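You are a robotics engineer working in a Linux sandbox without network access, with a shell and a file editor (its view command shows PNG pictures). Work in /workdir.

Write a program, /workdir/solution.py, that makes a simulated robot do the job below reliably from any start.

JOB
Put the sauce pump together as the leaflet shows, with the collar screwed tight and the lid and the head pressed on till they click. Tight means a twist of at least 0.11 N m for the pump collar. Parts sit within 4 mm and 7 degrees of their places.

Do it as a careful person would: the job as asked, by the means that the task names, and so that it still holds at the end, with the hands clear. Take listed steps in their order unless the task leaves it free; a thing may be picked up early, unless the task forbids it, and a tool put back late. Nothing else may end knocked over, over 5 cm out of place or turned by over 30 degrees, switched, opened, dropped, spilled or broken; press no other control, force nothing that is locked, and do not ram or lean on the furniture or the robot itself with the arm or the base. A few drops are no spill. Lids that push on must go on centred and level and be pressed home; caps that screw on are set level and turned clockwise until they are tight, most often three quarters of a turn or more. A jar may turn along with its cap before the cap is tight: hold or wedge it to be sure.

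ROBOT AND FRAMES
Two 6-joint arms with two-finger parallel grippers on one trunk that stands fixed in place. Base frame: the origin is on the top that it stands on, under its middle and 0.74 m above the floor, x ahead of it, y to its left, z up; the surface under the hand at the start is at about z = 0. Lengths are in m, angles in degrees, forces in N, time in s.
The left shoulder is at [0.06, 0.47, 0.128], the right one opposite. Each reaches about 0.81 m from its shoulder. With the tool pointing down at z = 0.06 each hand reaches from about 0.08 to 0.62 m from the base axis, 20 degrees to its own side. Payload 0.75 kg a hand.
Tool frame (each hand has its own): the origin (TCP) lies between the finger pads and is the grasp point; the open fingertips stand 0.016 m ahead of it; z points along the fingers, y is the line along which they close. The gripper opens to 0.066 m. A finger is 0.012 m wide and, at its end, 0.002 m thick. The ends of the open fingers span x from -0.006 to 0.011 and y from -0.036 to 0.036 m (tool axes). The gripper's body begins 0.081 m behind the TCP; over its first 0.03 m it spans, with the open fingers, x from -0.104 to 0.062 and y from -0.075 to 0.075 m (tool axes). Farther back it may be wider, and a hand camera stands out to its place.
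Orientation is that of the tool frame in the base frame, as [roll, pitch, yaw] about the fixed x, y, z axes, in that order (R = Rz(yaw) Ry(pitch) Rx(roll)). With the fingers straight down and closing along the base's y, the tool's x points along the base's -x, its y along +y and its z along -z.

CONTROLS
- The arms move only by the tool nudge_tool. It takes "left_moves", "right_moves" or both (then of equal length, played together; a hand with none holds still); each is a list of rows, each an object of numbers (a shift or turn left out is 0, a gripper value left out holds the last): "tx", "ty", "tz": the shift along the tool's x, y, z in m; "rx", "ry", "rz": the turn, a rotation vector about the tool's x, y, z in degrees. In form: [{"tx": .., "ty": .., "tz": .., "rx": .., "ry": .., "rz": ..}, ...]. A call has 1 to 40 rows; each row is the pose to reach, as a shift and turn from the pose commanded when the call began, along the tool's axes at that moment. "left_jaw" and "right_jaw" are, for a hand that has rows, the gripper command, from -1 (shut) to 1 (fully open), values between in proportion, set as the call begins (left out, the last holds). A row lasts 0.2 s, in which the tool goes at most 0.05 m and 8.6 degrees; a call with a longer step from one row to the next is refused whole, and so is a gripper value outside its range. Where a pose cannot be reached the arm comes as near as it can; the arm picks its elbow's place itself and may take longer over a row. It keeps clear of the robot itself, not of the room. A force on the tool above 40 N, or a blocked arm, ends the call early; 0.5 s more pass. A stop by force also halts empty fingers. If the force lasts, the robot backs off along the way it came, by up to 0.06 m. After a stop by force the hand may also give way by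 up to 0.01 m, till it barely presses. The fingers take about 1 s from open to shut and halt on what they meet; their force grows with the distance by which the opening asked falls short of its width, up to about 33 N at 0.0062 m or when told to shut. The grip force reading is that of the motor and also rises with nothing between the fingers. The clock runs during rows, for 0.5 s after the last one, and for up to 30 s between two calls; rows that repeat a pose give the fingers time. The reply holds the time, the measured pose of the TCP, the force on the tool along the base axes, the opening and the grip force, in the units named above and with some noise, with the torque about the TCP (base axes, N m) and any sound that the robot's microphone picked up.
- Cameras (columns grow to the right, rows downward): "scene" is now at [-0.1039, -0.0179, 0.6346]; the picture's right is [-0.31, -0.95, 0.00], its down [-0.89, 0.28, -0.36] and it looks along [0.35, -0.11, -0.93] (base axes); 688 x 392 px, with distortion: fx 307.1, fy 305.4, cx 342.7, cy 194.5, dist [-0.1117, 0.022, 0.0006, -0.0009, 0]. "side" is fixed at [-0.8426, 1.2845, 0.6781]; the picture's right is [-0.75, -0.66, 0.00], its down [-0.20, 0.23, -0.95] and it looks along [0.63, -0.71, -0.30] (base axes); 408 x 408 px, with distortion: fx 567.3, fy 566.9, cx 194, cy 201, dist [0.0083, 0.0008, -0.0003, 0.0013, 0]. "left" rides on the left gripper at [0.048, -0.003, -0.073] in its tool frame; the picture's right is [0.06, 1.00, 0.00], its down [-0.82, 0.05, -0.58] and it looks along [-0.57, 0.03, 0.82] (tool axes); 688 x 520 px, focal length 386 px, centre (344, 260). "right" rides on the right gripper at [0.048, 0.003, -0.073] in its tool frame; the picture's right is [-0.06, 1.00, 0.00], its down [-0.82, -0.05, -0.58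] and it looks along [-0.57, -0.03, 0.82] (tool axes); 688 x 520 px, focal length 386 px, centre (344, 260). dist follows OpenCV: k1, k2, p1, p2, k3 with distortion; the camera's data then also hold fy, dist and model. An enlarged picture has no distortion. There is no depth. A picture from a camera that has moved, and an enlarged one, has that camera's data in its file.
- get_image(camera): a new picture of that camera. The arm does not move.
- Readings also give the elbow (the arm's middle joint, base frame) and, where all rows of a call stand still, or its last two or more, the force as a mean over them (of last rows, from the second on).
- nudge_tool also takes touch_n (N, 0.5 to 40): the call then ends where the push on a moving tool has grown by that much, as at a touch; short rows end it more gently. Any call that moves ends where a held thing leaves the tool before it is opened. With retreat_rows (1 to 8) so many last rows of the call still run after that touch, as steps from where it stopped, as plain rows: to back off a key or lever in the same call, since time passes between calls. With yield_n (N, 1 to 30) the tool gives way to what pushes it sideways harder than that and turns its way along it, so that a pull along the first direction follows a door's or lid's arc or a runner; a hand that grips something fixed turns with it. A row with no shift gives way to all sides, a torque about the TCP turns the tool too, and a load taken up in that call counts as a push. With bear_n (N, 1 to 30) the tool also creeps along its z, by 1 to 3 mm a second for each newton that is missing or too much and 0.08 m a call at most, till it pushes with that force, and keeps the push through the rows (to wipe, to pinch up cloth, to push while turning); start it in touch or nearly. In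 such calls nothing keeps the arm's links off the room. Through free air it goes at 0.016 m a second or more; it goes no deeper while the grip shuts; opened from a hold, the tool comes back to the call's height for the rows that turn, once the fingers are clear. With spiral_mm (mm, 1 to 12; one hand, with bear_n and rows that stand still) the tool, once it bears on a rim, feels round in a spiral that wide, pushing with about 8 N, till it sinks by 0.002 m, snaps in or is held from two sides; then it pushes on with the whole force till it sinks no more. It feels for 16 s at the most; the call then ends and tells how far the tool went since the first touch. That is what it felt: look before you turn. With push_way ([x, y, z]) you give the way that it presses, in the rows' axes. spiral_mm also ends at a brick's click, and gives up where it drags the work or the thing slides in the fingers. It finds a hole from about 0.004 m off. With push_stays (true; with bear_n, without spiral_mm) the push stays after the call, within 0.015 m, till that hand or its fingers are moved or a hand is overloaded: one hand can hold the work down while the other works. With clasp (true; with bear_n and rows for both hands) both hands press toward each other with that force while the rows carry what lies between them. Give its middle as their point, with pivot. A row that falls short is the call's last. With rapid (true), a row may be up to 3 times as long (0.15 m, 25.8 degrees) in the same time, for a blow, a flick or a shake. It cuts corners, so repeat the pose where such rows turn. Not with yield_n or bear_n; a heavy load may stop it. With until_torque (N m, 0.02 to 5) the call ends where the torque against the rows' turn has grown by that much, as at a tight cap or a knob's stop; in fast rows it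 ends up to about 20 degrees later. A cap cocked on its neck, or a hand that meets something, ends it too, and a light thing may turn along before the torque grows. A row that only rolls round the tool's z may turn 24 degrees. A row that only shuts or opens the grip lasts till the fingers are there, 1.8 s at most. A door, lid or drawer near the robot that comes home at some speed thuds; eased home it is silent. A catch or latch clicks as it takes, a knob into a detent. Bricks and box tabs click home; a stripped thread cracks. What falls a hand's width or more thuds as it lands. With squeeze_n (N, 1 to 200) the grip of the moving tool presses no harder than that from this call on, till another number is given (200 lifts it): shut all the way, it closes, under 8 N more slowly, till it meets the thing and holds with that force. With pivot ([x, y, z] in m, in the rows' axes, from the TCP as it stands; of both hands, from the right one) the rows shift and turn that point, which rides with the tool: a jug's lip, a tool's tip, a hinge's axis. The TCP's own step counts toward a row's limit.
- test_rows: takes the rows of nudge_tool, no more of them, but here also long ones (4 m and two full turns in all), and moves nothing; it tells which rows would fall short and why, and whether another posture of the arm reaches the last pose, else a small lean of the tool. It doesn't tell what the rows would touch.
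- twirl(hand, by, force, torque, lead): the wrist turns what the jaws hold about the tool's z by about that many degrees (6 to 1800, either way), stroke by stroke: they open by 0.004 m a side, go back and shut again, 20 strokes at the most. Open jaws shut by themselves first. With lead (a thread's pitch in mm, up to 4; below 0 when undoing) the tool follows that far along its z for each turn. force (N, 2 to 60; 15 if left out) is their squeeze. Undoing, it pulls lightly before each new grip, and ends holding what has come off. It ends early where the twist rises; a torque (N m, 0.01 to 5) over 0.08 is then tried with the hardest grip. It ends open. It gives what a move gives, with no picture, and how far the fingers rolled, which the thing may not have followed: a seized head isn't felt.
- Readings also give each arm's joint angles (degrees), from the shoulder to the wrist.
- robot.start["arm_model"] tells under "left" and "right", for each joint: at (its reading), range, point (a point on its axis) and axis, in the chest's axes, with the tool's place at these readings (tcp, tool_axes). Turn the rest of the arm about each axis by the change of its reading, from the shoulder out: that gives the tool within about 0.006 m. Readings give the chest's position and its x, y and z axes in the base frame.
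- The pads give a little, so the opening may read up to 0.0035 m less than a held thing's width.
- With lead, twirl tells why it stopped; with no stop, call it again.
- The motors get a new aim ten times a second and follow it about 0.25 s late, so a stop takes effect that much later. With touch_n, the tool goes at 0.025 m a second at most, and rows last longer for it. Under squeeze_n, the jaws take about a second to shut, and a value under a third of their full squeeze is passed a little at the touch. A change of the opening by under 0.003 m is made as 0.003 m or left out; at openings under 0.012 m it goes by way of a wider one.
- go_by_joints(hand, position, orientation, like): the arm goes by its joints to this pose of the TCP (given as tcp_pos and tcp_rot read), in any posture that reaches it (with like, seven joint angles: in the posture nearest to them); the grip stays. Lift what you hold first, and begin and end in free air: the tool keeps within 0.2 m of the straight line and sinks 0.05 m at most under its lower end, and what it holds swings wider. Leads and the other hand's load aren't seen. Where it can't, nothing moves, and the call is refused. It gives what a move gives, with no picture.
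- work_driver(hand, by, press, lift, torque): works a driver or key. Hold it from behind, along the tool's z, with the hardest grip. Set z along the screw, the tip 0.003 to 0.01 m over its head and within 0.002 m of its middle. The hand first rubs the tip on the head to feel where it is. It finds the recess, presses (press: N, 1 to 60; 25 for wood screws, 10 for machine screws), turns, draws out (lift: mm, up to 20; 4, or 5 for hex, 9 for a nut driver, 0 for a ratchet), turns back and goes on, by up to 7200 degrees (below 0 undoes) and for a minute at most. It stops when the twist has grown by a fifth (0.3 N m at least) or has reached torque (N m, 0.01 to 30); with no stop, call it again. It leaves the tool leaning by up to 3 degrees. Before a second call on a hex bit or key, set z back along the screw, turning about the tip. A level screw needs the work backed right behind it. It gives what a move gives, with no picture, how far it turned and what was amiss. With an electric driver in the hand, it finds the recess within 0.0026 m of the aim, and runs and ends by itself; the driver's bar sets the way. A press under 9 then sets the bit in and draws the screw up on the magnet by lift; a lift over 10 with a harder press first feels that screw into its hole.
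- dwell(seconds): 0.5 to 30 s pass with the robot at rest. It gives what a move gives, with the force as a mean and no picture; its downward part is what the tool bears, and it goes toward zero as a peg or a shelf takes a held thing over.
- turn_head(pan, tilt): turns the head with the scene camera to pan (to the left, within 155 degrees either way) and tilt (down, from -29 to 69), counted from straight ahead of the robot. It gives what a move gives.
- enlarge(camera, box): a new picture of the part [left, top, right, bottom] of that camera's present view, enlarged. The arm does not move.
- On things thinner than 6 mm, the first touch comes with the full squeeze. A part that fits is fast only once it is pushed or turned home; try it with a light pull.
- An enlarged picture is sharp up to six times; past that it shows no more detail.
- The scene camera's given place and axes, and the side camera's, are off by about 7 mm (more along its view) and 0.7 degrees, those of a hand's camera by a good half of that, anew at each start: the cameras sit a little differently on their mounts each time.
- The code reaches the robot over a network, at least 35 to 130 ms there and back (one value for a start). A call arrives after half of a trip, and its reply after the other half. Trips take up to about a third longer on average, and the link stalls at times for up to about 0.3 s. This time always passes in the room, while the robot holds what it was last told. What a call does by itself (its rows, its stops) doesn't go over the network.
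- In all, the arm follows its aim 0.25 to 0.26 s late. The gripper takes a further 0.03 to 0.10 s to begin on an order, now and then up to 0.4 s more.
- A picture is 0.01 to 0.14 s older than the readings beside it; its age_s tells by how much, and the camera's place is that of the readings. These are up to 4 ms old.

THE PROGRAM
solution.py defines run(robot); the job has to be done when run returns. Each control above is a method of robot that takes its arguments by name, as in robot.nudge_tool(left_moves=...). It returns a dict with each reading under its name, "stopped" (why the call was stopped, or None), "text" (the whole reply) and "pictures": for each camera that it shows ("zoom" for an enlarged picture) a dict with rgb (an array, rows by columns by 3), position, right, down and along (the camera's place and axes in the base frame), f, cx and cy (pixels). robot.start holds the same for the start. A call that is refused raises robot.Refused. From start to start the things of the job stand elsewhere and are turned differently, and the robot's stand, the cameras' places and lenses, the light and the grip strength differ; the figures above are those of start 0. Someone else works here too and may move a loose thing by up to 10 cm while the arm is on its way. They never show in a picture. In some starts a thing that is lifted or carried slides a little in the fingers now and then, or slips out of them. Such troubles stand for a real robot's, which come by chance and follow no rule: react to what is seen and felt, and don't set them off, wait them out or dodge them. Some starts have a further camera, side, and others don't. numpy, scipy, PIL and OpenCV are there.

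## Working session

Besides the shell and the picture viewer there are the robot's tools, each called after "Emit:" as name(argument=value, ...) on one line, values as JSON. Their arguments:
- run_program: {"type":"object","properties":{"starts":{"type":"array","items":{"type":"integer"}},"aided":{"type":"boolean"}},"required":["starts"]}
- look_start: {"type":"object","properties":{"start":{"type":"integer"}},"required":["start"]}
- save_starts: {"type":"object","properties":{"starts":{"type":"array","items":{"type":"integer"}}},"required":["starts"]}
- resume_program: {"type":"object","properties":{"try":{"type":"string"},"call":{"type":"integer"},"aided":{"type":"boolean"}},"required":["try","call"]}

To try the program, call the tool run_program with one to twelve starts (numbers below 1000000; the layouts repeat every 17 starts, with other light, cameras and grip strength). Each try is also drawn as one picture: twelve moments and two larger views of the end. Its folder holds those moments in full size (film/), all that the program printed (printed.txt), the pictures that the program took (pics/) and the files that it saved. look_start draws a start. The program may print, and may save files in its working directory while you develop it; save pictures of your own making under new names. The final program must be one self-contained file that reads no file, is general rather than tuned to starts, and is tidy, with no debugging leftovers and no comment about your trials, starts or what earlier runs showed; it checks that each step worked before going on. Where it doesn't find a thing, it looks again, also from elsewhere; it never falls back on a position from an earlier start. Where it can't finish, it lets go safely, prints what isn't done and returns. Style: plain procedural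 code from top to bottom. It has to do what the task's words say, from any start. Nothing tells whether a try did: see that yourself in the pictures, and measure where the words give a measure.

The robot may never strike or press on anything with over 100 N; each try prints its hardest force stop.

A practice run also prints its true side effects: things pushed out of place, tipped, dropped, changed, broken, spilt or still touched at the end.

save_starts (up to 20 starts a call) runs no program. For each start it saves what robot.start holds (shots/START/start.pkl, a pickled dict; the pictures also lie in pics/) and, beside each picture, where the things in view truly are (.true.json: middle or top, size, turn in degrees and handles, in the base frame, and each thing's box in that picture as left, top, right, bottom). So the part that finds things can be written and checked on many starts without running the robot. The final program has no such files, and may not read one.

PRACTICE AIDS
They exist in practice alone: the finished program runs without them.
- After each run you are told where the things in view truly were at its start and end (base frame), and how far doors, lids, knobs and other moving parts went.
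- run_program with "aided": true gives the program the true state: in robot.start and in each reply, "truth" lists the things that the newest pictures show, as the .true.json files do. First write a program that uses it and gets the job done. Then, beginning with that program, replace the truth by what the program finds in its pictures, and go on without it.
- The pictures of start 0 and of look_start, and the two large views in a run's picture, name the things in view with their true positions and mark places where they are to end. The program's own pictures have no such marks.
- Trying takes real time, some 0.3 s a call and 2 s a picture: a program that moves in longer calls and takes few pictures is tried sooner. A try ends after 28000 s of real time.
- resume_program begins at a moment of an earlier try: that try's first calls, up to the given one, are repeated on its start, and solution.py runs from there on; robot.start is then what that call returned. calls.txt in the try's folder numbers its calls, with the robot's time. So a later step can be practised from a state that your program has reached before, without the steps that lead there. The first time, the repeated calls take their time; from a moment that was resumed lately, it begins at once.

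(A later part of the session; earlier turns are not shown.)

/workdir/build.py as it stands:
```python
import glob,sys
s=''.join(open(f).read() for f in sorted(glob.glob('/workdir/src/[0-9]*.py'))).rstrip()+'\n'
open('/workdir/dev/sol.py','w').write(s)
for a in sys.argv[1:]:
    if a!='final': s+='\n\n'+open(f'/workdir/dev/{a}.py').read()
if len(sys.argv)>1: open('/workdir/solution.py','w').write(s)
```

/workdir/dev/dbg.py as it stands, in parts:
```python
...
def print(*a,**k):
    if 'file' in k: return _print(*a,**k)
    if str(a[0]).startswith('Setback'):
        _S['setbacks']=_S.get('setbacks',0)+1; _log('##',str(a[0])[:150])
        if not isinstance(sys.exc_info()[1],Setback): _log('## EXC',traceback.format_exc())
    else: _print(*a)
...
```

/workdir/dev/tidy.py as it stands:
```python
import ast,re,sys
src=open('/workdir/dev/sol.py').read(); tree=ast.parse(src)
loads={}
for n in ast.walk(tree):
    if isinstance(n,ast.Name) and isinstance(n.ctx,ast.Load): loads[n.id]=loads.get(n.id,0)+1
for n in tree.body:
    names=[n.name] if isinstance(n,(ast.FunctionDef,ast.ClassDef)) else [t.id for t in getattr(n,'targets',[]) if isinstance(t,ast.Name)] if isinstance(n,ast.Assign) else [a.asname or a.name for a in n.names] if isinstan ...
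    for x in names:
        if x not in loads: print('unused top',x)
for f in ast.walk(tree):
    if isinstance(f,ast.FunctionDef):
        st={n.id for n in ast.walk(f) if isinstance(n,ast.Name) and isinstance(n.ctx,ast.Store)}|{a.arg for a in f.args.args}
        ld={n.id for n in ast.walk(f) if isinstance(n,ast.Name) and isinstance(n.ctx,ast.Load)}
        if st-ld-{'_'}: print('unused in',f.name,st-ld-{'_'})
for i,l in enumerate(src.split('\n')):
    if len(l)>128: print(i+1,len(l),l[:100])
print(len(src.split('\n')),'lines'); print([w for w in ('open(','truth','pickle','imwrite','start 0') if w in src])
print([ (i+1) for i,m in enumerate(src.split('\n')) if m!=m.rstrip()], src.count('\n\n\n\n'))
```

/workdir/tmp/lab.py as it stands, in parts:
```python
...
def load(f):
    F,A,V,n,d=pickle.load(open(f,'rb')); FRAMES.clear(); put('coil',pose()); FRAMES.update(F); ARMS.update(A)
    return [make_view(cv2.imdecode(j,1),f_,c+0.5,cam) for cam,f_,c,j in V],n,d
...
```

Emit:
run_program(starts=[216,217,218,219,220,221,223,224,229,231,235,245], aided=true)

```text
start 216: the program ran to its end; ended at 784 s after 501 calls; force stops 0; side effects: none; picture: runs/031_start216/film.png
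truly, at the start (base frame, m): sauce pot middle [0.181, -0.034, 0.059], turned -16.0 degrees; pump barrel middle [0.329, -0.16, 0.073], turned -22.0 degrees; valve ball middle [0.168, -0.207, 0.015], turned -169.0 degrees; pump spring middle [0.276, -0.175, 0.046], turned 58.0 degrees; pump plunger middle [0.185, -0.27, 0.058], turned -93.0 degrees; pot lid middle [0.323, 0.141, 0.028], turned 8.0 degrees; pump collar middle [0.27, 0.264, 0.023], turned -128.0 degrees; pump head middle [0.185, 0.128, 0.024], turned -90.0 degrees; sauce pump leaflet middle [0.495, -0.03, 0.133], turned -90.0 degrees; sauce pump cap board middle [0.255, 0.17, 0.009], turned -90.0 degrees; sauce pump works board middle [0.237, -0.233, 0.017], turned -93.0 degrees
truly, at the end (base frame, m): sauce pot middle [0.181, -0.035, 0.059], turned -16.0 degrees; pump barrel middle [0.18, -0.036, 0.094], turned 8.0 degrees; valve ball middle [0.181, -0.036, 0.041], turned -167.0 degrees; pump spring middle [0.181, -0.036, 0.089], turned -57.0 degrees; pump plunger middle [0.18, -0.036, 0.176], turned 146.0 degrees; pot lid middle [0.181, -0.035, 0.124], turned -22.0 degrees; pump collar middle [0.181, -0.035, 0.148], turned 27.0 degrees; pump head middle [0.174, -0.06, 0.227], turned -15.0 degrees; sauce pump works board middle [0.237, -0.233, 0.017], turned -93.0 degrees; sauce pump cap board middle [0.254, 0.171, 0.009], turned -90.0 degrees; label feeder middle [0.226, 0.64, 0.038], turned -90.0 degrees; sauce pump leaflet middle [0.495, -0.03, 0.133], turned -90.0 degrees
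The sauce pump is put together.
real 1918 s, setbacks 0

start 217: the program ran to its end; ended at 820 s after 523 calls; force stops 0; side effects: none; picture: runs/031_start217/film.png
truly, at the start (base frame, m): sauce pot middle [0.145, -0.013, 0.059], turned -94.0 degrees; pump barrel middle [0.219, -0.164, 0.073], turned 90.0 degrees; pump spring middle [0.143, -0.141, 0.038], turned 170.0 degrees; pump plunger middle [0.138, -0.284, 0.058], turned -88.0 degrees; pot lid middle [0.272, 0.213, 0.028], turned 84.0 degrees; pump collar middle [0.096, 0.228, 0.026], turned 116.0 degrees; pump head middle [0.133, 0.115, 0.024], turned -18.0 degrees; sauce pump leaflet middle [0.453, -0.007, 0.133], turned -90.0 degrees; sauce pump cap board middle [0.205, 0.17, 0.009], turned -90.0 degrees; sauce pump works board middle [0.187, -0.242, 0.017], turned -88.0 degrees
truly, at the end (base frame, m): sauce pot middle [0.145, -0.013, 0.059], turned -94.0 degrees; pump barrel middle [0.146, -0.013, 0.094], turned 100.0 degrees; pump spring middle [0.145, -0.013, 0.089], turned 126.0 degrees; pump plunger middle [0.144, -0.012, 0.176], turned 147.0 degrees; pot lid middle [0.145, -0.013, 0.124], turned 49.0 degrees; pump collar middle [0.145, -0.013, 0.148], turned 143.0 degrees; pump head middle [0.119, -0.01, 0.228], turned -94.0 degrees; sauce pump works board middle [0.187, -0.242, 0.017], turned -88.0 degrees; sauce pump cap board middle [0.203, 0.176, 0.009], turned -91.0 degrees; label feeder middle [0.176, 0.64, 0.038], turned -90.0 degrees; sauce pump leaflet middle [0.453, -0.007, 0.133], turned -90.0 degrees
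The sauce pump is put together.
real 1921 s, setbacks 0

start 218: the program ran to its end; ended at 801 s after 507 calls; force stops 0; side effects: none; picture: runs/031_start218/film.png
truly, at the start (base frame, m): sauce pot middle [0.181, -0.052, 0.059], turned -4.0 degrees; pump barrel middle [0.137, -0.206, 0.073], turned 117.0 degrees; valve ball middle [0.005, -0.272, 0.007], turned -119.0 degrees; pump spring middle [0.373, -0.353, 0.01], turned -175.0 degrees; pump plunger middle [0.19, -0.27, 0.058], turned -90.0 degrees; pot lid middle [0.305, 0.195, 0.028], turned 16.0 degrees; pump collar middle [0.189, 0.211, 0.026], turned -87.0 degrees; pump head middle [0.098, 0.221, 0.018], turned -98.0 degrees; label feeder middle [0.226, 0.64, 0.038], turned -90.0 degrees; sauce pump works board middle [0.24, -0.23, 0.017], turned -90.0 degrees; sauce pump cap board middle [0.251, 0.172, 0.009], turned -87.0 degrees; sauce pump leaflet middle [0.495, -0.03, 0.133], turned -90.0 degrees
truly, at the end (base frame, m): sauce pot middle [0.181, -0.052, 0.059], turned -4.0 degrees; pump barrel middle [0.181, -0.052, 0.094], turned 48.0 degrees; pump spring middle [0.181, -0.053, 0.089], turned -85.0 degrees; pump plunger middle [0.181, -0.053, 0.176], turned 57.0 degrees; pot lid middle [0.181, -0.052, 0.124], turned -151.0 degrees; pump collar middle [0.181, -0.052, 0.148], turned 143.0 degrees; pump head middle [0.179, -0.077, 0.227], turned -3.0 degrees; sauce pump works board middle [0.24, -0.23, 0.017], turned -90.0 degrees; sauce pump cap board middle [0.251, 0.172, 0.009], turned -87.0 degrees; label feeder middle [0.226, 0.64, 0.038], turned -90.0 degrees; sauce pump leaflet middle [0.495, -0.03, 0.133], turned -90.0 degrees
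The sauce pump is put together.
real 1826 s, setbacks 0

start 219: the program ran to its end; ended at 925 s after 559 calls; force stops 0; side effects: none; picture: runs/031_start219/film.png
truly, at the start (base frame, m): sauce pot middle [0.196, -0.034, 0.059], turned 153.0 degrees; pump barrel middle [0.292, -0.168, 0.073], turned -86.0 degrees; valve ball middle [0.205, -0.198, 0.015], turned -95.0 degrees; pump spring middle [0.231, -0.259, 0.046], turned -149.0 degrees; pump plunger middle [0.177, -0.273, 0.058], turned -95.0 degrees; pot lid middle [0.315, 0.17, 0.028], turned -90.0 degrees; pump collar middle [0.121, 0.248, 0.022], turned 133.0 degrees; pump head middle [0.069, 0.135, 0.016], turned -146.0 degrees; sauce pump leaflet middle [0.5, -0.081, 0.133], turned -92.0 degrees; sauce pump cap board middle [0.255, 0.17, 0.009], turned -90.0 degrees; sauce pump works board middle [0.231, -0.237, 0.017], turned -95.0 degrees
truly, at the end (base frame, m): sauce pot middle [0.196, -0.034, 0.059], turned 153.0 degrees; pump barrel middle [0.197, -0.033, 0.094], turned -72.0 degrees; valve ball middle [0.196, -0.033, 0.041], turned -40.0 degrees; pump spring middle [0.197, -0.032, 0.089], turned -148.0 degrees; pump plunger middle [0.197, -0.033, 0.176], turned 46.0 degrees; pot lid middle [0.196, -0.034, 0.124], turned 179.0 degrees; pump collar middle [0.196, -0.034, 0.148], turned 170.0 degrees; pump head middle [0.208, -0.011, 0.227], turned 151.0 degrees; sauce pump works board middle [0.231, -0.238, 0.017], turned -95.0 degrees; sauce pump cap board middle [0.255, 0.17, 0.009], turned -90.0 degrees; label feeder middle [0.226, 0.64, 0.038], turned -90.0 degrees; sauce pump leaflet middle [0.5, -0.081, 0.133], turned -92.0 degrees
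The sauce pump is put together.
real 2020 s, setbacks 1

start 220: the program ran to its end; ended at 796 s after 514 calls; force stops 0; side effects: none; picture: runs/031_start220/film.png
truly, at the start (base frame, m): sauce pot middle [0.274, -0.058, 0.059], turned -88.0 degrees; pump barrel middle [0.361, -0.169, 0.073], turned -59.0 degrees; valve ball middle [0.337, -0.223, 0.015], turned -73.0 degrees; pump spring middle [0.417, -0.349, 0.01], turned 1.0 degrees; pump plunger middle [0.29, -0.27, 0.058], turned -90.0 degrees; pot lid middle [0.357, 0.224, 0.028], turned 89.0 degrees; pump collar middle [0.217, 0.248, 0.023], turned 151.0 degrees; pump head middle [0.332, 0.105, 0.017], turned -162.0 degrees; sauce pump works board middle [0.34, -0.23, 0.017], turned -90.0 degrees; sauce pump cap board middle [0.351, 0.176, 0.009], turned -93.0 degrees; sauce pump leaflet middle [0.597, 0.075, 0.133], turned -92.0 degrees
truly, at the end (base frame, m): sauce pot middle [0.274, -0.058, 0.059], turned -88.0 degrees; pump barrel middle [0.273, -0.057, 0.094], turned -44.0 degrees; valve ball middle [0.273, -0.056, 0.041], turned -12.0 degrees; pump spring middle [0.274, -0.057, 0.089], turned 78.0 degrees; pump plunger middle [0.274, -0.058, 0.176], turned 56.0 degrees; pot lid middle [0.274, -0.058, 0.124], turned 53.0 degrees; pump collar middle [0.274, -0.058, 0.148], turned -157.0 degrees; pump head middle [0.249, -0.057, 0.227], turned -91.0 degrees; sauce pump works board middle [0.34, -0.23, 0.017], turned -90.0 degrees; sauce pump cap board middle [0.351, 0.176, 0.009], turned -93.0 degrees; label feeder middle [0.326, 0.64, 0.038], turned -90.0 degrees
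The sauce pump is put together.
real 1849 s, setbacks 0

start 221: the program ran to its end; ended at 956 s after 575 calls; force stops 0; side effects: none; picture: runs/031_start221/film.png
truly, at the start (base frame, m): sauce pot middle [0.213, -0.044, 0.059], turned -116.0 degrees; pump barrel middle [0.28, -0.217, 0.073], turned -38.0 degrees; pump spring middle [0.083, -0.262, 0.01], turned -89.0 degrees; pump plunger middle [0.19, -0.27, 0.058], turned -90.0 degrees; pot lid middle [0.354, 0.262, 0.025], turned 166.0 degrees; pump collar middle [0.214, 0.135, 0.026], turned -112.0 degrees; pump head middle [0.081, 0.163, 0.016], turned -26.0 degrees; label feeder middle [0.226, 0.64, 0.038], turned -90.0 degrees; sauce pump works board middle [0.24, -0.23, 0.017], turned -90.0 degrees; sauce pump cap board middle [0.255, 0.17, 0.009], turned -90.0 degrees
truly, at the end (base frame, m): sauce pot middle [0.213, -0.044, 0.059], turned -116.0 degrees; pump barrel middle [0.213, -0.045, 0.094], turned -10.0 degrees; pump spring middle [0.213, -0.044, 0.089], turned -132.0 degrees; pump plunger middle [0.213, -0.045, 0.176], turned 149.0 degrees; pot lid middle [0.213, -0.044, 0.124], turned -16.0 degrees; pump collar middle [0.213, -0.044, 0.148], turned -98.0 degrees; pump head middle [0.191, -0.035, 0.228], turned -115.0 degrees; sauce pump works board middle [0.24, -0.23, 0.017], turned -90.0 degrees; sauce pump cap board middle [0.255, 0.17, 0.009], turned -90.0 degrees; label feeder middle [0.226, 0.64, 0.038], turned -90.0 degrees; sauce pump leaflet middle [0.503, -0.043, 0.133], turned -89.0 degrees
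The sauce pump is put together.
real 2067 s, setbacks 1

start 223: the program ran to its end; ended at 864 s after 544 calls; force stops 0; side effects: none; picture: runs/031_start223/film.png
truly, at the start (base frame, m): sauce pot middle [0.183, -0.05, 0.059], turned -68.0 degrees; pump barrel middle [0.209, -0.176, 0.073], turned 159.0 degrees; valve ball middle [0.342, -0.293, 0.015], turned 113.0 degrees; pump spring middle [0.213, -0.348, 0.01], turned -178.0 degrees; pump plunger middle [0.19, -0.27, 0.058], turned -90.0 degrees; pot lid middle [0.298, 0.118, 0.028], turned 106.0 degrees; pump collar middle [0.163, 0.265, 0.023], turned 131.0 degrees; pump head middle [0.087, 0.176, 0.013], turned -131.0 degrees; sauce pump leaflet middle [0.502, -0.021, 0.133], turned -91.0 degrees; sauce pump cap board middle [0.255, 0.17, 0.009], turned -90.0 degrees; sauce pump works board middle [0.24, -0.23, 0.017], turned -90.0 degrees
truly, at the end (base frame, m): sauce pot middle [0.183, -0.05, 0.059], turned -68.0 degrees; pump barrel middle [0.182, -0.05, 0.094], turned 175.0 degrees; pump plunger middle [0.182, -0.049, 0.176], turned 59.0 degrees; pot lid middle [0.183, -0.05, 0.124], turned -180.0 degrees; pump collar middle [0.183, -0.05, 0.148], turned -59.0 degrees; pump head middle [0.159, -0.058, 0.228], turned -70.0 degrees; sauce pump works board middle [0.24, -0.23, 0.017], turned -90.0 degrees; sauce pump cap board middle [0.255, 0.17, 0.009], turned -90.0 degrees; label feeder middle [0.226, 0.64, 0.038], turned -90.0 degrees
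The sauce pump is put together.
real 1958 s, setbacks 0

start 224: the program ran to its end; ended at 871 s after 526 calls; force stops 0; side effects: none; picture: runs/031_start224/film.png
truly, at the start (base frame, m): sauce pot middle [0.202, -0.04, 0.059], turned -59.0 degrees; pump barrel middle [0.323, -0.07, 0.016], turned 179.0 degrees; valve ball middle [0.258, -0.201, 0.015], turned 40.0 degrees; pump spring middle [0.081, -0.273, 0.01], turned -90.0 degrees; pump plunger middle [0.19, -0.27, 0.058], turned -90.0 degrees; pot lid middle [0.321, 0.186, 0.028], turned -84.0 degrees; pump collar middle [0.22, 0.189, 0.026], turned -95.0 degrees; pump head middle [0.146, 0.326, 0.016], turned 78.0 degrees; sauce pump leaflet middle [0.501, 0.032, 0.133], turned -93.0 degrees; sauce pump cap board middle [0.255, 0.17, 0.009], turned -90.0 degrees; sauce pump works board middle [0.24, -0.23, 0.017], turned -90.0 degrees
truly, at the end (base frame, m): sauce pot middle [0.202, -0.04, 0.059], turned -60.0 degrees; pump barrel middle [0.202, -0.04, 0.094], turned -117.0 degrees; valve ball middle [0.202, -0.04, 0.041], turned 66.0 degrees; pump spring middle [0.202, -0.041, 0.089], turned -38.0 degrees; pump plunger middle [0.202, -0.04, 0.176], turned 58.0 degrees; pot lid middle [0.202, -0.04, 0.124], turned 18.0 degrees; pump collar middle [0.202, -0.04, 0.148], turned -21.0 degrees; pump head middle [0.181, -0.053, 0.227], turned -60.0 degrees; sauce pump works board middle [0.24, -0.231, 0.017], turned -90.0 degrees; sauce pump cap board middle [0.255, 0.17, 0.009], turned -90.0 degrees; label feeder middle [0.226, 0.64, 0.038], turned -90.0 degrees; sauce pump leaflet middle [0.501, 0.032, 0.133], turned -93.0 degrees
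The sauce pump is put together.
real 1920 s, setbacks 1

start 229: the program ran to its end; ended at 788 s after 498 calls; force stops 0; side effects: none; picture: runs/031_start229/film.png
truly, at the start (base frame, m): sauce pot middle [0.166, -0.043, 0.059], turned -171.0 degrees; pump barrel middle [0.318, -0.283, 0.073], turned -44.0 degrees; valve ball middle [0.233, -0.163, 0.015], turned 172.0 degrees; pump spring middle [0.295, -0.104, 0.01], turned -174.0 degrees; pump plunger middle [0.173, -0.26, 0.058], turned -94.0 degrees; pot lid middle [0.285, 0.228, 0.028], turned 10.0 degrees; pump collar middle [0.153, 0.258, 0.023], turned -44.0 degrees; pump head middle [0.128, 0.162, 0.024], turned -69.0 degrees; sauce pump leaflet middle [0.503, -0.015, 0.133], turned -89.0 degrees; sauce pump cap board middle [0.251, 0.156, 0.009], turned -95.0 degrees; sauce pump works board middle [0.226, -0.223, 0.017], turned -94.0 degrees
truly, at the end (base frame, m): sauce pot middle [0.166, -0.043, 0.059], turned -172.0 degrees; pump barrel middle [0.166, -0.043, 0.094], turned -1.0 degrees; pump spring middle [0.166, -0.043, 0.089], turned 41.0 degrees; pump plunger middle [0.166, -0.043, 0.176], turned 54.0 degrees; pot lid middle [0.166, -0.043, 0.124], turned 113.0 degrees; pump collar middle [0.166, -0.043, 0.148], turned 59.0 degrees; pump head middle [0.163, -0.019, 0.228], turned -172.0 degrees; sauce pump works board middle [0.226, -0.223, 0.017], turned -94.0 degrees; sauce pump cap board middle [0.251, 0.156, 0.009], turned -95.0 degrees; label feeder middle [0.226, 0.64, 0.038], turned -90.0 degrees
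The sauce pump is put together.
real 1810 s, setbacks 0

start 231: the program ran to its end; ended at 910 s after 553 calls; force stops 0; side effects: none; picture: runs/031_start231/film.png
truly, at the start (base frame, m): sauce pot middle [0.227, -0.056, 0.059], turned -15.0 degrees; pump barrel middle [0.313, -0.305, 0.073], turned 114.0 degrees; valve ball middle [0.253, -0.277, 0.015], turned -21.0 degrees; pump spring middle [0.153, -0.232, 0.046], turned 146.0 degrees; pump plunger middle [0.179, -0.286, 0.058], turned -92.0 degrees; pot lid middle [0.311, 0.203, 0.028], turned 12.0 degrees; pump collar middle [0.354, 0.079, 0.024], turned -19.0 degrees; pump head middle [0.265, 0.038, 0.016], turned -59.0 degrees; label feeder middle [0.226, 0.64, 0.038], turned -90.0 degrees; sauce pump works board middle [0.23, -0.248, 0.017], turned -92.0 degrees; sauce pump cap board middle [0.255, 0.17, 0.009], turned -90.0 degrees; sauce pump leaflet middle [0.495, -0.03, 0.133], turned -90.0 degrees
truly, at the end (base frame, m): sauce pot middle [0.227, -0.056, 0.059], turned -15.0 degrees; pump barrel middle [0.227, -0.056, 0.094], turned 157.0 degrees; pump spring middle [0.226, -0.056, 0.089], turned -56.0 degrees; pump plunger middle [0.226, -0.056, 0.176], turned 41.0 degrees; pot lid middle [0.227, -0.056, 0.124], turned 174.0 degrees; pump collar middle [0.227, -0.056, 0.148], turned -22.0 degrees; pump head middle [0.22, -0.08, 0.228], turned -15.0 degrees; sauce pump works board middle [0.23, -0.248, 0.017], turned -92.0 degrees; sauce pump cap board middle [0.255, 0.17, 0.009], turned -90.0 degrees; label feeder middle [0.226, 0.64, 0.038], turned -90.0 degrees; sauce pump leaflet middle [0.495, -0.03, 0.133], turned -90.0 degrees
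The sauce pump is put together.
real 2095 s, setbacks 1

start 235: the program ran to its end; ended at 874 s after 561 calls; force stops 0; side effects: none; picture: runs/031_start235/film.png
truly, at the start (base frame, m): sauce pot middle [0.181, -0.052, 0.059], turned -4.0 degrees; pump barrel middle [0.137, -0.206, 0.073], turned 117.0 degrees; valve ball middle [0.005, -0.272, 0.007], turned -119.0 degrees; pump spring middle [0.373, -0.353, 0.01], turned -175.0 degrees; pump plunger middle [0.19, -0.27, 0.058], turned -90.0 degrees; pot lid middle [0.305, 0.195, 0.028], turned 16.0 degrees; pump collar middle [0.189, 0.211, 0.026], turned -87.0 degrees; pump head middle [0.098, 0.221, 0.018], turned -98.0 degrees; label feeder middle [0.226, 0.64, 0.038], turned -90.0 degrees; sauce pump works board middle [0.24, -0.23, 0.017], turned -90.0 degrees; sauce pump cap board middle [0.251, 0.172, 0.009], turned -87.0 degrees
truly, at the end (base frame, m): sauce pot middle [0.181, -0.052, 0.059], turned -4.0 degrees; pump barrel middle [0.181, -0.053, 0.094], turned 58.0 degrees; pump spring middle [0.181, -0.052, 0.089], turned -43.0 degrees; pump plunger middle [0.181, -0.053, 0.176], turned 58.0 degrees; pot lid middle [0.181, -0.052, 0.124], turned 163.0 degrees; pump collar middle [0.181, -0.052, 0.148], turned 120.0 degrees; pump head middle [0.179, -0.078, 0.227], turned -4.0 degrees; sauce pump works board middle [0.24, -0.231, 0.017], turned -90.0 degrees; sauce pump cap board middle [0.251, 0.172, 0.009], turned -87.0 degrees; label feeder middle [0.226, 0.64, 0.038], turned -90.0 degrees
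The sauce pump is put together.
real 1981 s, setbacks 2

start 245: the program ran to its end; ended at 876 s after 537 calls; force stops 0; side effects: none; picture: runs/031_start245/film.png
truly, at the start (base frame, m): sauce pot middle [0.157, -0.035, 0.059], turned -39.0 degrees; pump barrel middle [0.246, -0.385, 0.016], turned 2.0 degrees; valve ball middle [0.157, -0.22, 0.015], turned -104.0 degrees; pump spring middle [-0.014, -0.137, 0.01], turned -107.0 degrees; pump plunger middle [0.09, -0.27, 0.058], turned -90.0 degrees; pot lid middle [0.197, 0.249, 0.028], turned 92.0 degrees; pump collar middle [0.037, 0.249, 0.023], turned -170.0 degrees; pump head middle [0.083, 0.119, 0.024], turned -164.0 degrees; sauce pump works board middle [0.14, -0.23, 0.017], turned -90.0 degrees; label feeder middle [0.126, 0.64, 0.038], turned -90.0 degrees; sauce pump leaflet middle [0.401, -0.036, 0.133], turned -90.0 degrees
truly, at the end (base frame, m): sauce pot middle [0.157, -0.035, 0.059], turned -39.0 degrees; pump barrel middle [0.157, -0.036, 0.094], turned 169.0 degrees; pump spring middle [0.156, -0.035, 0.089], turned 20.0 degrees; pump plunger middle [0.157, -0.036, 0.176], turned 27.0 degrees; pot lid middle [0.157, -0.035, 0.124], turned 76.0 degrees; pump collar middle [0.157, -0.035, 0.148], turned -106.0 degrees; pump head middle [0.141, -0.055, 0.228], turned -40.0 degrees; sauce pump works board middle [0.14, -0.231, 0.017], turned -90.0 degrees; sauce pump cap board middle [0.155, 0.17, 0.009], turned -90.0 degrees; label feeder middle [0.126, 0.64, 0.038], turned -90.0 degrees; sauce pump leaflet middle [0.401, -0.036, 0.133], turned -90.0 degrees
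The sauce pump is put together.
real 1971 s, setbacks 0
```

```bash
cd /workdir; cp keep/final_029.py solution.py; for s in 219 221 224 231 235; do echo "== $s"; grep -B4 -A1 "##" runs/031_start$s/log.txt | cut -c1-190; done; echo; grep -hE "truth pot" runs/031_*/log.txt | awk '{print $NF}' | sort | uniq -c; for d in runs/031_*; do grep -E "^.*roll 0.7" $d/log.txt | tail -1 | cut -c1-130; done
```

```text
== 219
  45/  85 c39     settle left [-0.1  0.   0.8] 0.3 -> [-0.1  0.   0.8] 0.3 in 0
  47/  87 c40     jaws {'left_jaw': -1.0, 'squeeze_n': 200} 0.0378 0.0659
  47/  87 c40    lift lid
  50/  89 c41        TEXT nudge_tool ['stopped in row 6 (left hand): the held thing left the tool; the commanded pose is now the measured one'] stopped in row 6 (left hand): the held thing l
  50/  89 c41  ## Setback: the left arm was stopped: stopped in row 6 (left hand): the held thing left the tool; the commanded pose is now the measured one
  50/  89 c41  recover
== 221
 782/1758 c491     -> plan_handover (771,_) cpu 1.6
 789/1765 c492       truth head [0.066, 0.222, 0.016] yaw -22.0 tilt 180
 789/1765 c492    drive left n2 push 0 want [-216.3 -239.4 -228.8] short [ 0.6  1.  -1.1] F [0.9, -0.4, 3.0] w 56.0 q [-89.  14. 105.  -0.  76.  -2.]
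 789/1767 c493    obs 80 head [4] pot [57] | left [-2.  -0.3 -1. ] 0.0 | pot [0.2 0.1 0. ] 0.0 
 789/1767 c493  ## Setback: the head is not where it was
 789/1767 c493  recover
== 224
 720/1615 c446       truth head [0.092, 0.312, 0.016] yaw 81.0 tilt 180
 720/1615 c446    drive left n1 push 0 want [ -65.5  -53.6 -248.1] short [ 0.4 -1.4  1.8] F [1.4, -0.5, 3.8] w 57.3 q [-34.  16. 119. -12.  89. -12.]
 720/1617 c447       truth head [0.067, 0.306, 0.016] yaw 81.0 tilt 180
 720/1618 c447    obs 69 head [4] pot [0] | left [ 2.7  1.2 -1.6] 0.7 
 720/1618 c447  ## Setback: the head is not where it was
 720/1618 c447  recover
== 231
  41/  89 c39     settle left [-0.3  0.9  0.8] 0.9 -> [-0.4  0.2  1.1] 0.9 in 2
  42/  92 c40     jaws {'left_jaw': -1.0, 'squeeze_n': 200} 0.0389 0.066
  42/  92 c40    lift lid
  45/  97 c41        TEXT nudge_tool ['stopped in row 7 (left hand): the held thing left the tool; the commanded pose is now the measured one'] stopped in row 7 (left hand): the held thing l
  45/  97 c41  ## Setback: the left arm was stopped: stopped in row 7 (left hand): the held thing left the tool; the commanded pose is now the measured one
  45/  97 c41  recover
== 235
  38/  81 c38     settle left [-1.6  3.  -1.3] 0.4 -> [0.4 0.2 0.4] 1.1 in 2
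  40/  84 c39     jaws {'left_jaw': -1.0, 'squeeze_n': 200} 0.0392 0.0659
  40/  84 c39    lift lid
  42/  89 c40        TEXT nudge_tool ['stopped in row 7 (left hand): the held thing left the tool; the commanded pose is now the measured one'] stopped in row 7 (left hand): the held thing l
  42/  89 c40  ## Setback: the left arm was stopped: stopped in row 7 (left hand): the held thing left the tool; the commanded pose is now the measured one
  42/  89 c40  recover
--
 288/ 632 c219     settle right [ 0.   0.  54.7] 0.0 -> [1.1 1.9 1.3] 0.8 in 1
 288/ 637 c220    obs 33 spring [62] pot [0] | spring [-0.4  0.7  0.2] 0.3 | right [-0.9  0.6  0.2] 0.3 err [0.1 1.  0.5]
 288/ 638 c220   insert spring
 293/ 644 c221       TEXT nudge_tool ['stopped in row 11 (right hand): the held thing left the tool; the commanded pose is now the measured one'] stopped in row 11 (right hand): the held thi
 293/ 644 c221  ## Setback: the right arm was stopped: stopped in row 11 (right hand): the held thing left the tool; the commanded pose is now the measured one
 293/ 644 c221  recover

 672/1661 c437   roll 0.7 q6 -31.0 M [-0.18, 0.16, 0.39] collar 0.148 27.0 lid -22.0 pot -16.0
 706/1672 c458   roll 0.7 q6 -49.5 M [-0.27, 0.35, 0.4] collar 0.148 143.0 lid 49.0 pot -94.0
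 687/1600 c443   roll 0.7 q6 20.2 M [-0.12, 0.17, 0.43] collar 0.148 143.0 lid -151.0 pot -4.0
 760/1707 c480   roll 0.7 q6 -36.9 M [-0.21, 0.32, 0.44] collar 0.148 170.0 lid 179.0 pot 153.0
 683/1616 c451   roll 0.7 q6 -37.7 M [-0.24, 0.47, 0.42] collar 0.148 -157.0 lid 53.0 pot -88.0
 748/1692 c467   roll 0.7 q6 -34.2 M [-0.05, -0.01, 0.4] collar 0.148 -99.0 lid -16.0 pot -116.0
 707/1631 c461   roll 0.7 q6 -36.5 M [-0.31, 0.39, 0.41] collar 0.148 -59.0 lid -180.0 pot -68.0
 679/1546 c421   roll 0.7 q6 -9.4 M [0.0, 0.14, 0.39] collar 0.148 -22.0 lid 18.0 pot -60.0
 669/1582 c433   roll 0.7 q6 1.2 M [0.2, 0.31, 0.42] collar 0.148 59.0 lid 113.0 pot -172.0
 724/1735 c462   roll 0.7 q6 -12.5 M [-0.16, -0.02, 0.4] collar 0.148 -22.0 lid 174.0 pot -15.0
 757/1756 c494   roll 0.7 q6 53.3 M [-0.04, 0.15, 0.39] collar 0.148 120.0 lid 163.0 pot -4.0
 732/1691 c467   roll 0.7 q6 -43.3 M [-0.21, 0.08, 0.47] collar 0.148 -107.0 lid 76.0 pot -39.0
```

```bash
cd /workdir; for f in runs/02[5-8]_*/log.txt runs/03*/log.txt; do awk -v f=$f '/ (fetch|insert|hand_over|set_down|lift) /{last=$(NF-1)" "$NF} /## Setback.*left the tool/{print substr(f,6,12), last, $0}' $f | sed 's/Setback.*stopped in//; s/(.*//' ; done; python3 - <<'E'
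import pickle,glob
import numpy as np
for f in sorted(glob.glob('/workdir/runs/031_start217/o*.pkl')):
    F,A,V,n,d=pickle.load(open(f,'rb')); p=F['cap board'][1][:3,3]*1000
    if 'q' not in dir() or np.abs(p-q).max()>1.5: print(f[-8:],n,p.round(1))
    q=p
E
```

```text
025_start109 insert barrel  128/ 202 c99  ##  row 8 
026_start134 lift spring  316/ 583 c222  ##  row 7 
026_start152 lift barrel  118/ 181 c98  ##  row 6 
027_start170 insert spring  322/ 861 c217  ##  row 16 
027_start174 insert barrel  176/ 440 c132  ##  row 5 
027_start174 insert spring  313/ 826 c227  ##  row 9 
031_start219 lift lid   50/  89 c41  ##  row 6 
031_start231 lift lid   45/  97 c41  ##  row 7 
031_start235 lift lid   42/  89 c40  ##  row 7 
031_start235 insert spring  293/ 644 c221  ##  row 11 
o001.pkl pot [205.1 172.1  -0. ]
o007.pkl lid [204.8 174.5  -0. ]
o010.pkl barrel [204.1 172.1  -0. ]
o011.pkl barrel [204.4 173.7  -0. ]
o022.pkl ball [204.5 172.5  -0. ]
o025.pkl ball [204.7 174.6  -0. ]
o027.pkl spring [204.6 172.3  -0. ]
o032.pkl spring [205.1 174.   -0. ]
o038.pkl plunger [204.6 171.8  -0. ]
o042.pkl plunger [204.8 173.8  -0. ]
o046.pkl collar [204.3 171.4  -0. ]
o051.pkl collar [204.9 173.4  -0. ]
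o056.pkl collar [204.9 171.3  -0. ]
o057.pkl collar [205.3 173.9  -0. ]
o068.pkl pot [206.  171.7  -0. ]
o074.pkl head [204.2 175.7  -0. ]
o075.pkl head [202.4 176.5  -0. ]
```

```bash
cd /workdir; awk '/fetch head/,/insert head/' runs/031_start217/log.txt | cut -c1-200; for s in 219 231 235; do echo == $s; awk '/fetch lid/{n++} n>=1' runs/031_start$s/log.txt | grep -E "close_on|jaws|truth lid|find lid|lift|##" | head -12 | cut -c1-150; done
```

```text
 739/1724 c482   fetch head
 744/1730 c483    drive left n2 push 0 want [-138.1 -232.5 -216.1] short [ 0.9  0.2 -0.6] F [1.1, -0.6, 3.7] w 57.1 q [ -85.    8.  112.   16.   67. -118.]
 744/1732 c484    obs 71 head [70] pot [72] | head [-0.2 -1.4  0.3] 1.1 | left [ 1.2 -1.1 -1.2] 1.8 | pot [-0.2  0.7  0. ] 0.0 
 744/1733 c484    close_on left head 1103
 746/1735 c485     jaws {'left_jaw': 0.61} 0.0532 0.0661
 748/1736 c486     settle left [  3.    0.8 -12.8] 1.8 -> [0.4 1.1 0.6] 0.5 in 1
 751/1739 c488     settle left [  8.9   6.  -34. ] 0.5 -> [-0.2  0.7  0.5] 1.2 in 2
 751/1743 c489     obs 72 head [70 73] pot [71  0] | head [-0.3 -0.   0.2] 0.6 | left [-0.3  1.1  0.5] 0.5 | pot [-0.1 -0.   0. ] 0.0 
 751/1743 c489     settle left [-0.1 -0.5  0.2] 1.6 -> [-0.1 -0.5  0.2] 1.6 in 0
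 755/1747 c490        truth head [0.131, 0.116, 0.022] yaw -21.0 tilt 6
 755/1747 c490     jaws {'left_jaw': -1.0, 'squeeze_n': 200} 0.0339 0.0661
 755/1747 c490    lift head
 757/1751 c491     settle left [ 0.  0. 46.] 0.0 -> [ 0.1 -2.7  3.1] 0.6 in 1
 757/1753 c492    obs 73 head [69] pot [0] | head [-0.8 -3.6 -1.8] 7.0 | left [ 0.7 -4.  -0.1] 0.4 
 757/1753 c492   insert head
== 219
  35/  73 c32    close_on left lid 2005
  37/  74 c33     jaws {'left_jaw': 0.67} 0.055 0.0659
  47/  87 c40     jaws {'left_jaw': -1.0, 'squeeze_n': 200} 0.0378 0.0659
  47/  87 c40    lift lid
  50/  89 c41  ## Setback: the left arm was stopped: stopped in row 6 (left hand): the held thing left the tool; the commanded pose is now the measure
  55/ 107 c52    find lid True 0.76 [304.9 172.   28.8] lean 0 true [0.315, 0.171, 0.028] 0
  61/ 115 c54    close_on left lid 1729
  64/ 117 c55     jaws {'left_jaw': 0.67} 0.055 0.0659
  71/ 127 c60     jaws {'left_jaw': -1.0, 'squeeze_n': 200} 0.039 0.0659
  71/ 127 c60    lift lid
 129/ 244 c101    jaws {'left_jaw': 0.47} 0.0484 0.0659
 156/ 297 c120    close_on right barrel 116
== 231
  30/  75 c32    close_on left lid 2002
  32/  77 c33     jaws {'left_jaw': 0.67} 0.055 0.066
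  42/  92 c40     jaws {'left_jaw': -1.0, 'squeeze_n': 200} 0.0389 0.066
  42/  92 c40    lift lid
  45/  97 c41  ## Setback: the left arm was stopped: stopped in row 7 (left hand): the held thing left the tool; the commanded pose is now the measure
  50/ 114 c52    find lid True 0.72 [313.3 218.5  27.9] lean 0 true [0.309, 0.205, 0.028] 0
  56/ 122 c54    close_on left lid 1726
  59/ 124 c55     jaws {'left_jaw': 0.67} 0.055 0.066
  66/ 134 c60     jaws {'left_jaw': -1.0, 'squeeze_n': 200} 0.0384 0.066
  66/ 134 c60    lift lid
 106/ 221 c86    jaws {'left_jaw': 0.43} 0.0473 0.066
 131/ 271 c105    close_on right barrel 62
== 235
  29/  71 c32    close_on left lid 2002
  31/  72 c33     jaws {'left_jaw': 0.67} 0.0551 0.0659
  40/  84 c39     jaws {'left_jaw': -1.0, 'squeeze_n': 200} 0.0392 0.0659
  40/  84 c39    lift lid
  42/  89 c40  ## Setback: the left arm was stopped: stopped in row 7 (left hand): the held thing left the tool; the commanded pose is now the measure
  47/ 105 c51    find lid True 0.74 [300.8 203.6  28.5] lean 0 true [0.305, 0.197, 0.028] 0
  53/ 111 c52       truth lid [0.276, 0.188, 0.028] yaw 17.0 tilt 0
  55/ 118 c55    close_on left lid 1726
  57/ 120 c56     jaws {'left_jaw': 0.67} 0.0554 0.0659
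  64/ 131 c61     jaws {'left_jaw': -1.0, 'squeeze_n': 200} 0.0381 0.0659
  64/ 131 c61    lift lid
 104/ 221 c88    jaws {'left_jaw': 0.43} 0.047 0.0659
```

```bash
cd /workdir; python3 build.py final; python3 dev/tidy.py; cmp solution.py dev/sol.py && echo same; cp solution.py keep/final_032.py; md5sum solution.py; diff keep/final_029.py solution.py
```

```text
unused top run
1954 lines
[]
[] 0
same
63a57f6dcf2b85866c453c63d4c1a9d0  solution.py
606c606
< MISSED = {}  # part -> the place where it was believed to be and was not
---
> MISSED = {}  # part -> the places where it was believed to be and was not
669a670,673
> def distance_from_misses(name, P):
>     return cdist(P[:, :2], np.array(MISSED[name])[:, :2]).min(1)
> 
> 
680c684
<         free &= norm((P - MISSED[name])[:, :2], axis=1) > SIZE[name]
---
>         free &= distance_from_misses(name, P) > SIZE[name]
734c738
<     """The share of edges found, marked down where the colour is wrong or much of the thing is hidden."""
---
>     """The share of edges found, marked down for a wrong colour, for much being hidden, or for a spring seen as a mere ring."""
736a741,742
>     if name == 'spring':
>         quality *= ramp(norm(unit(apply(inv(world(name)), world(view['camera'])[:3, 3]))[:2]), 0, 0.3)
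784c790
<     MISSED[name] = middle_of(name)
---
>     MISSED.setdefault(name, []).append(middle_of(name))
1252c1258
<         odds += 5 * (norm((spots - MISSED[name])[:, :2], axis=1) < 0.04)
---
>         odds += 5 * (distance_from_misses(name, spots) < 0.04)
```

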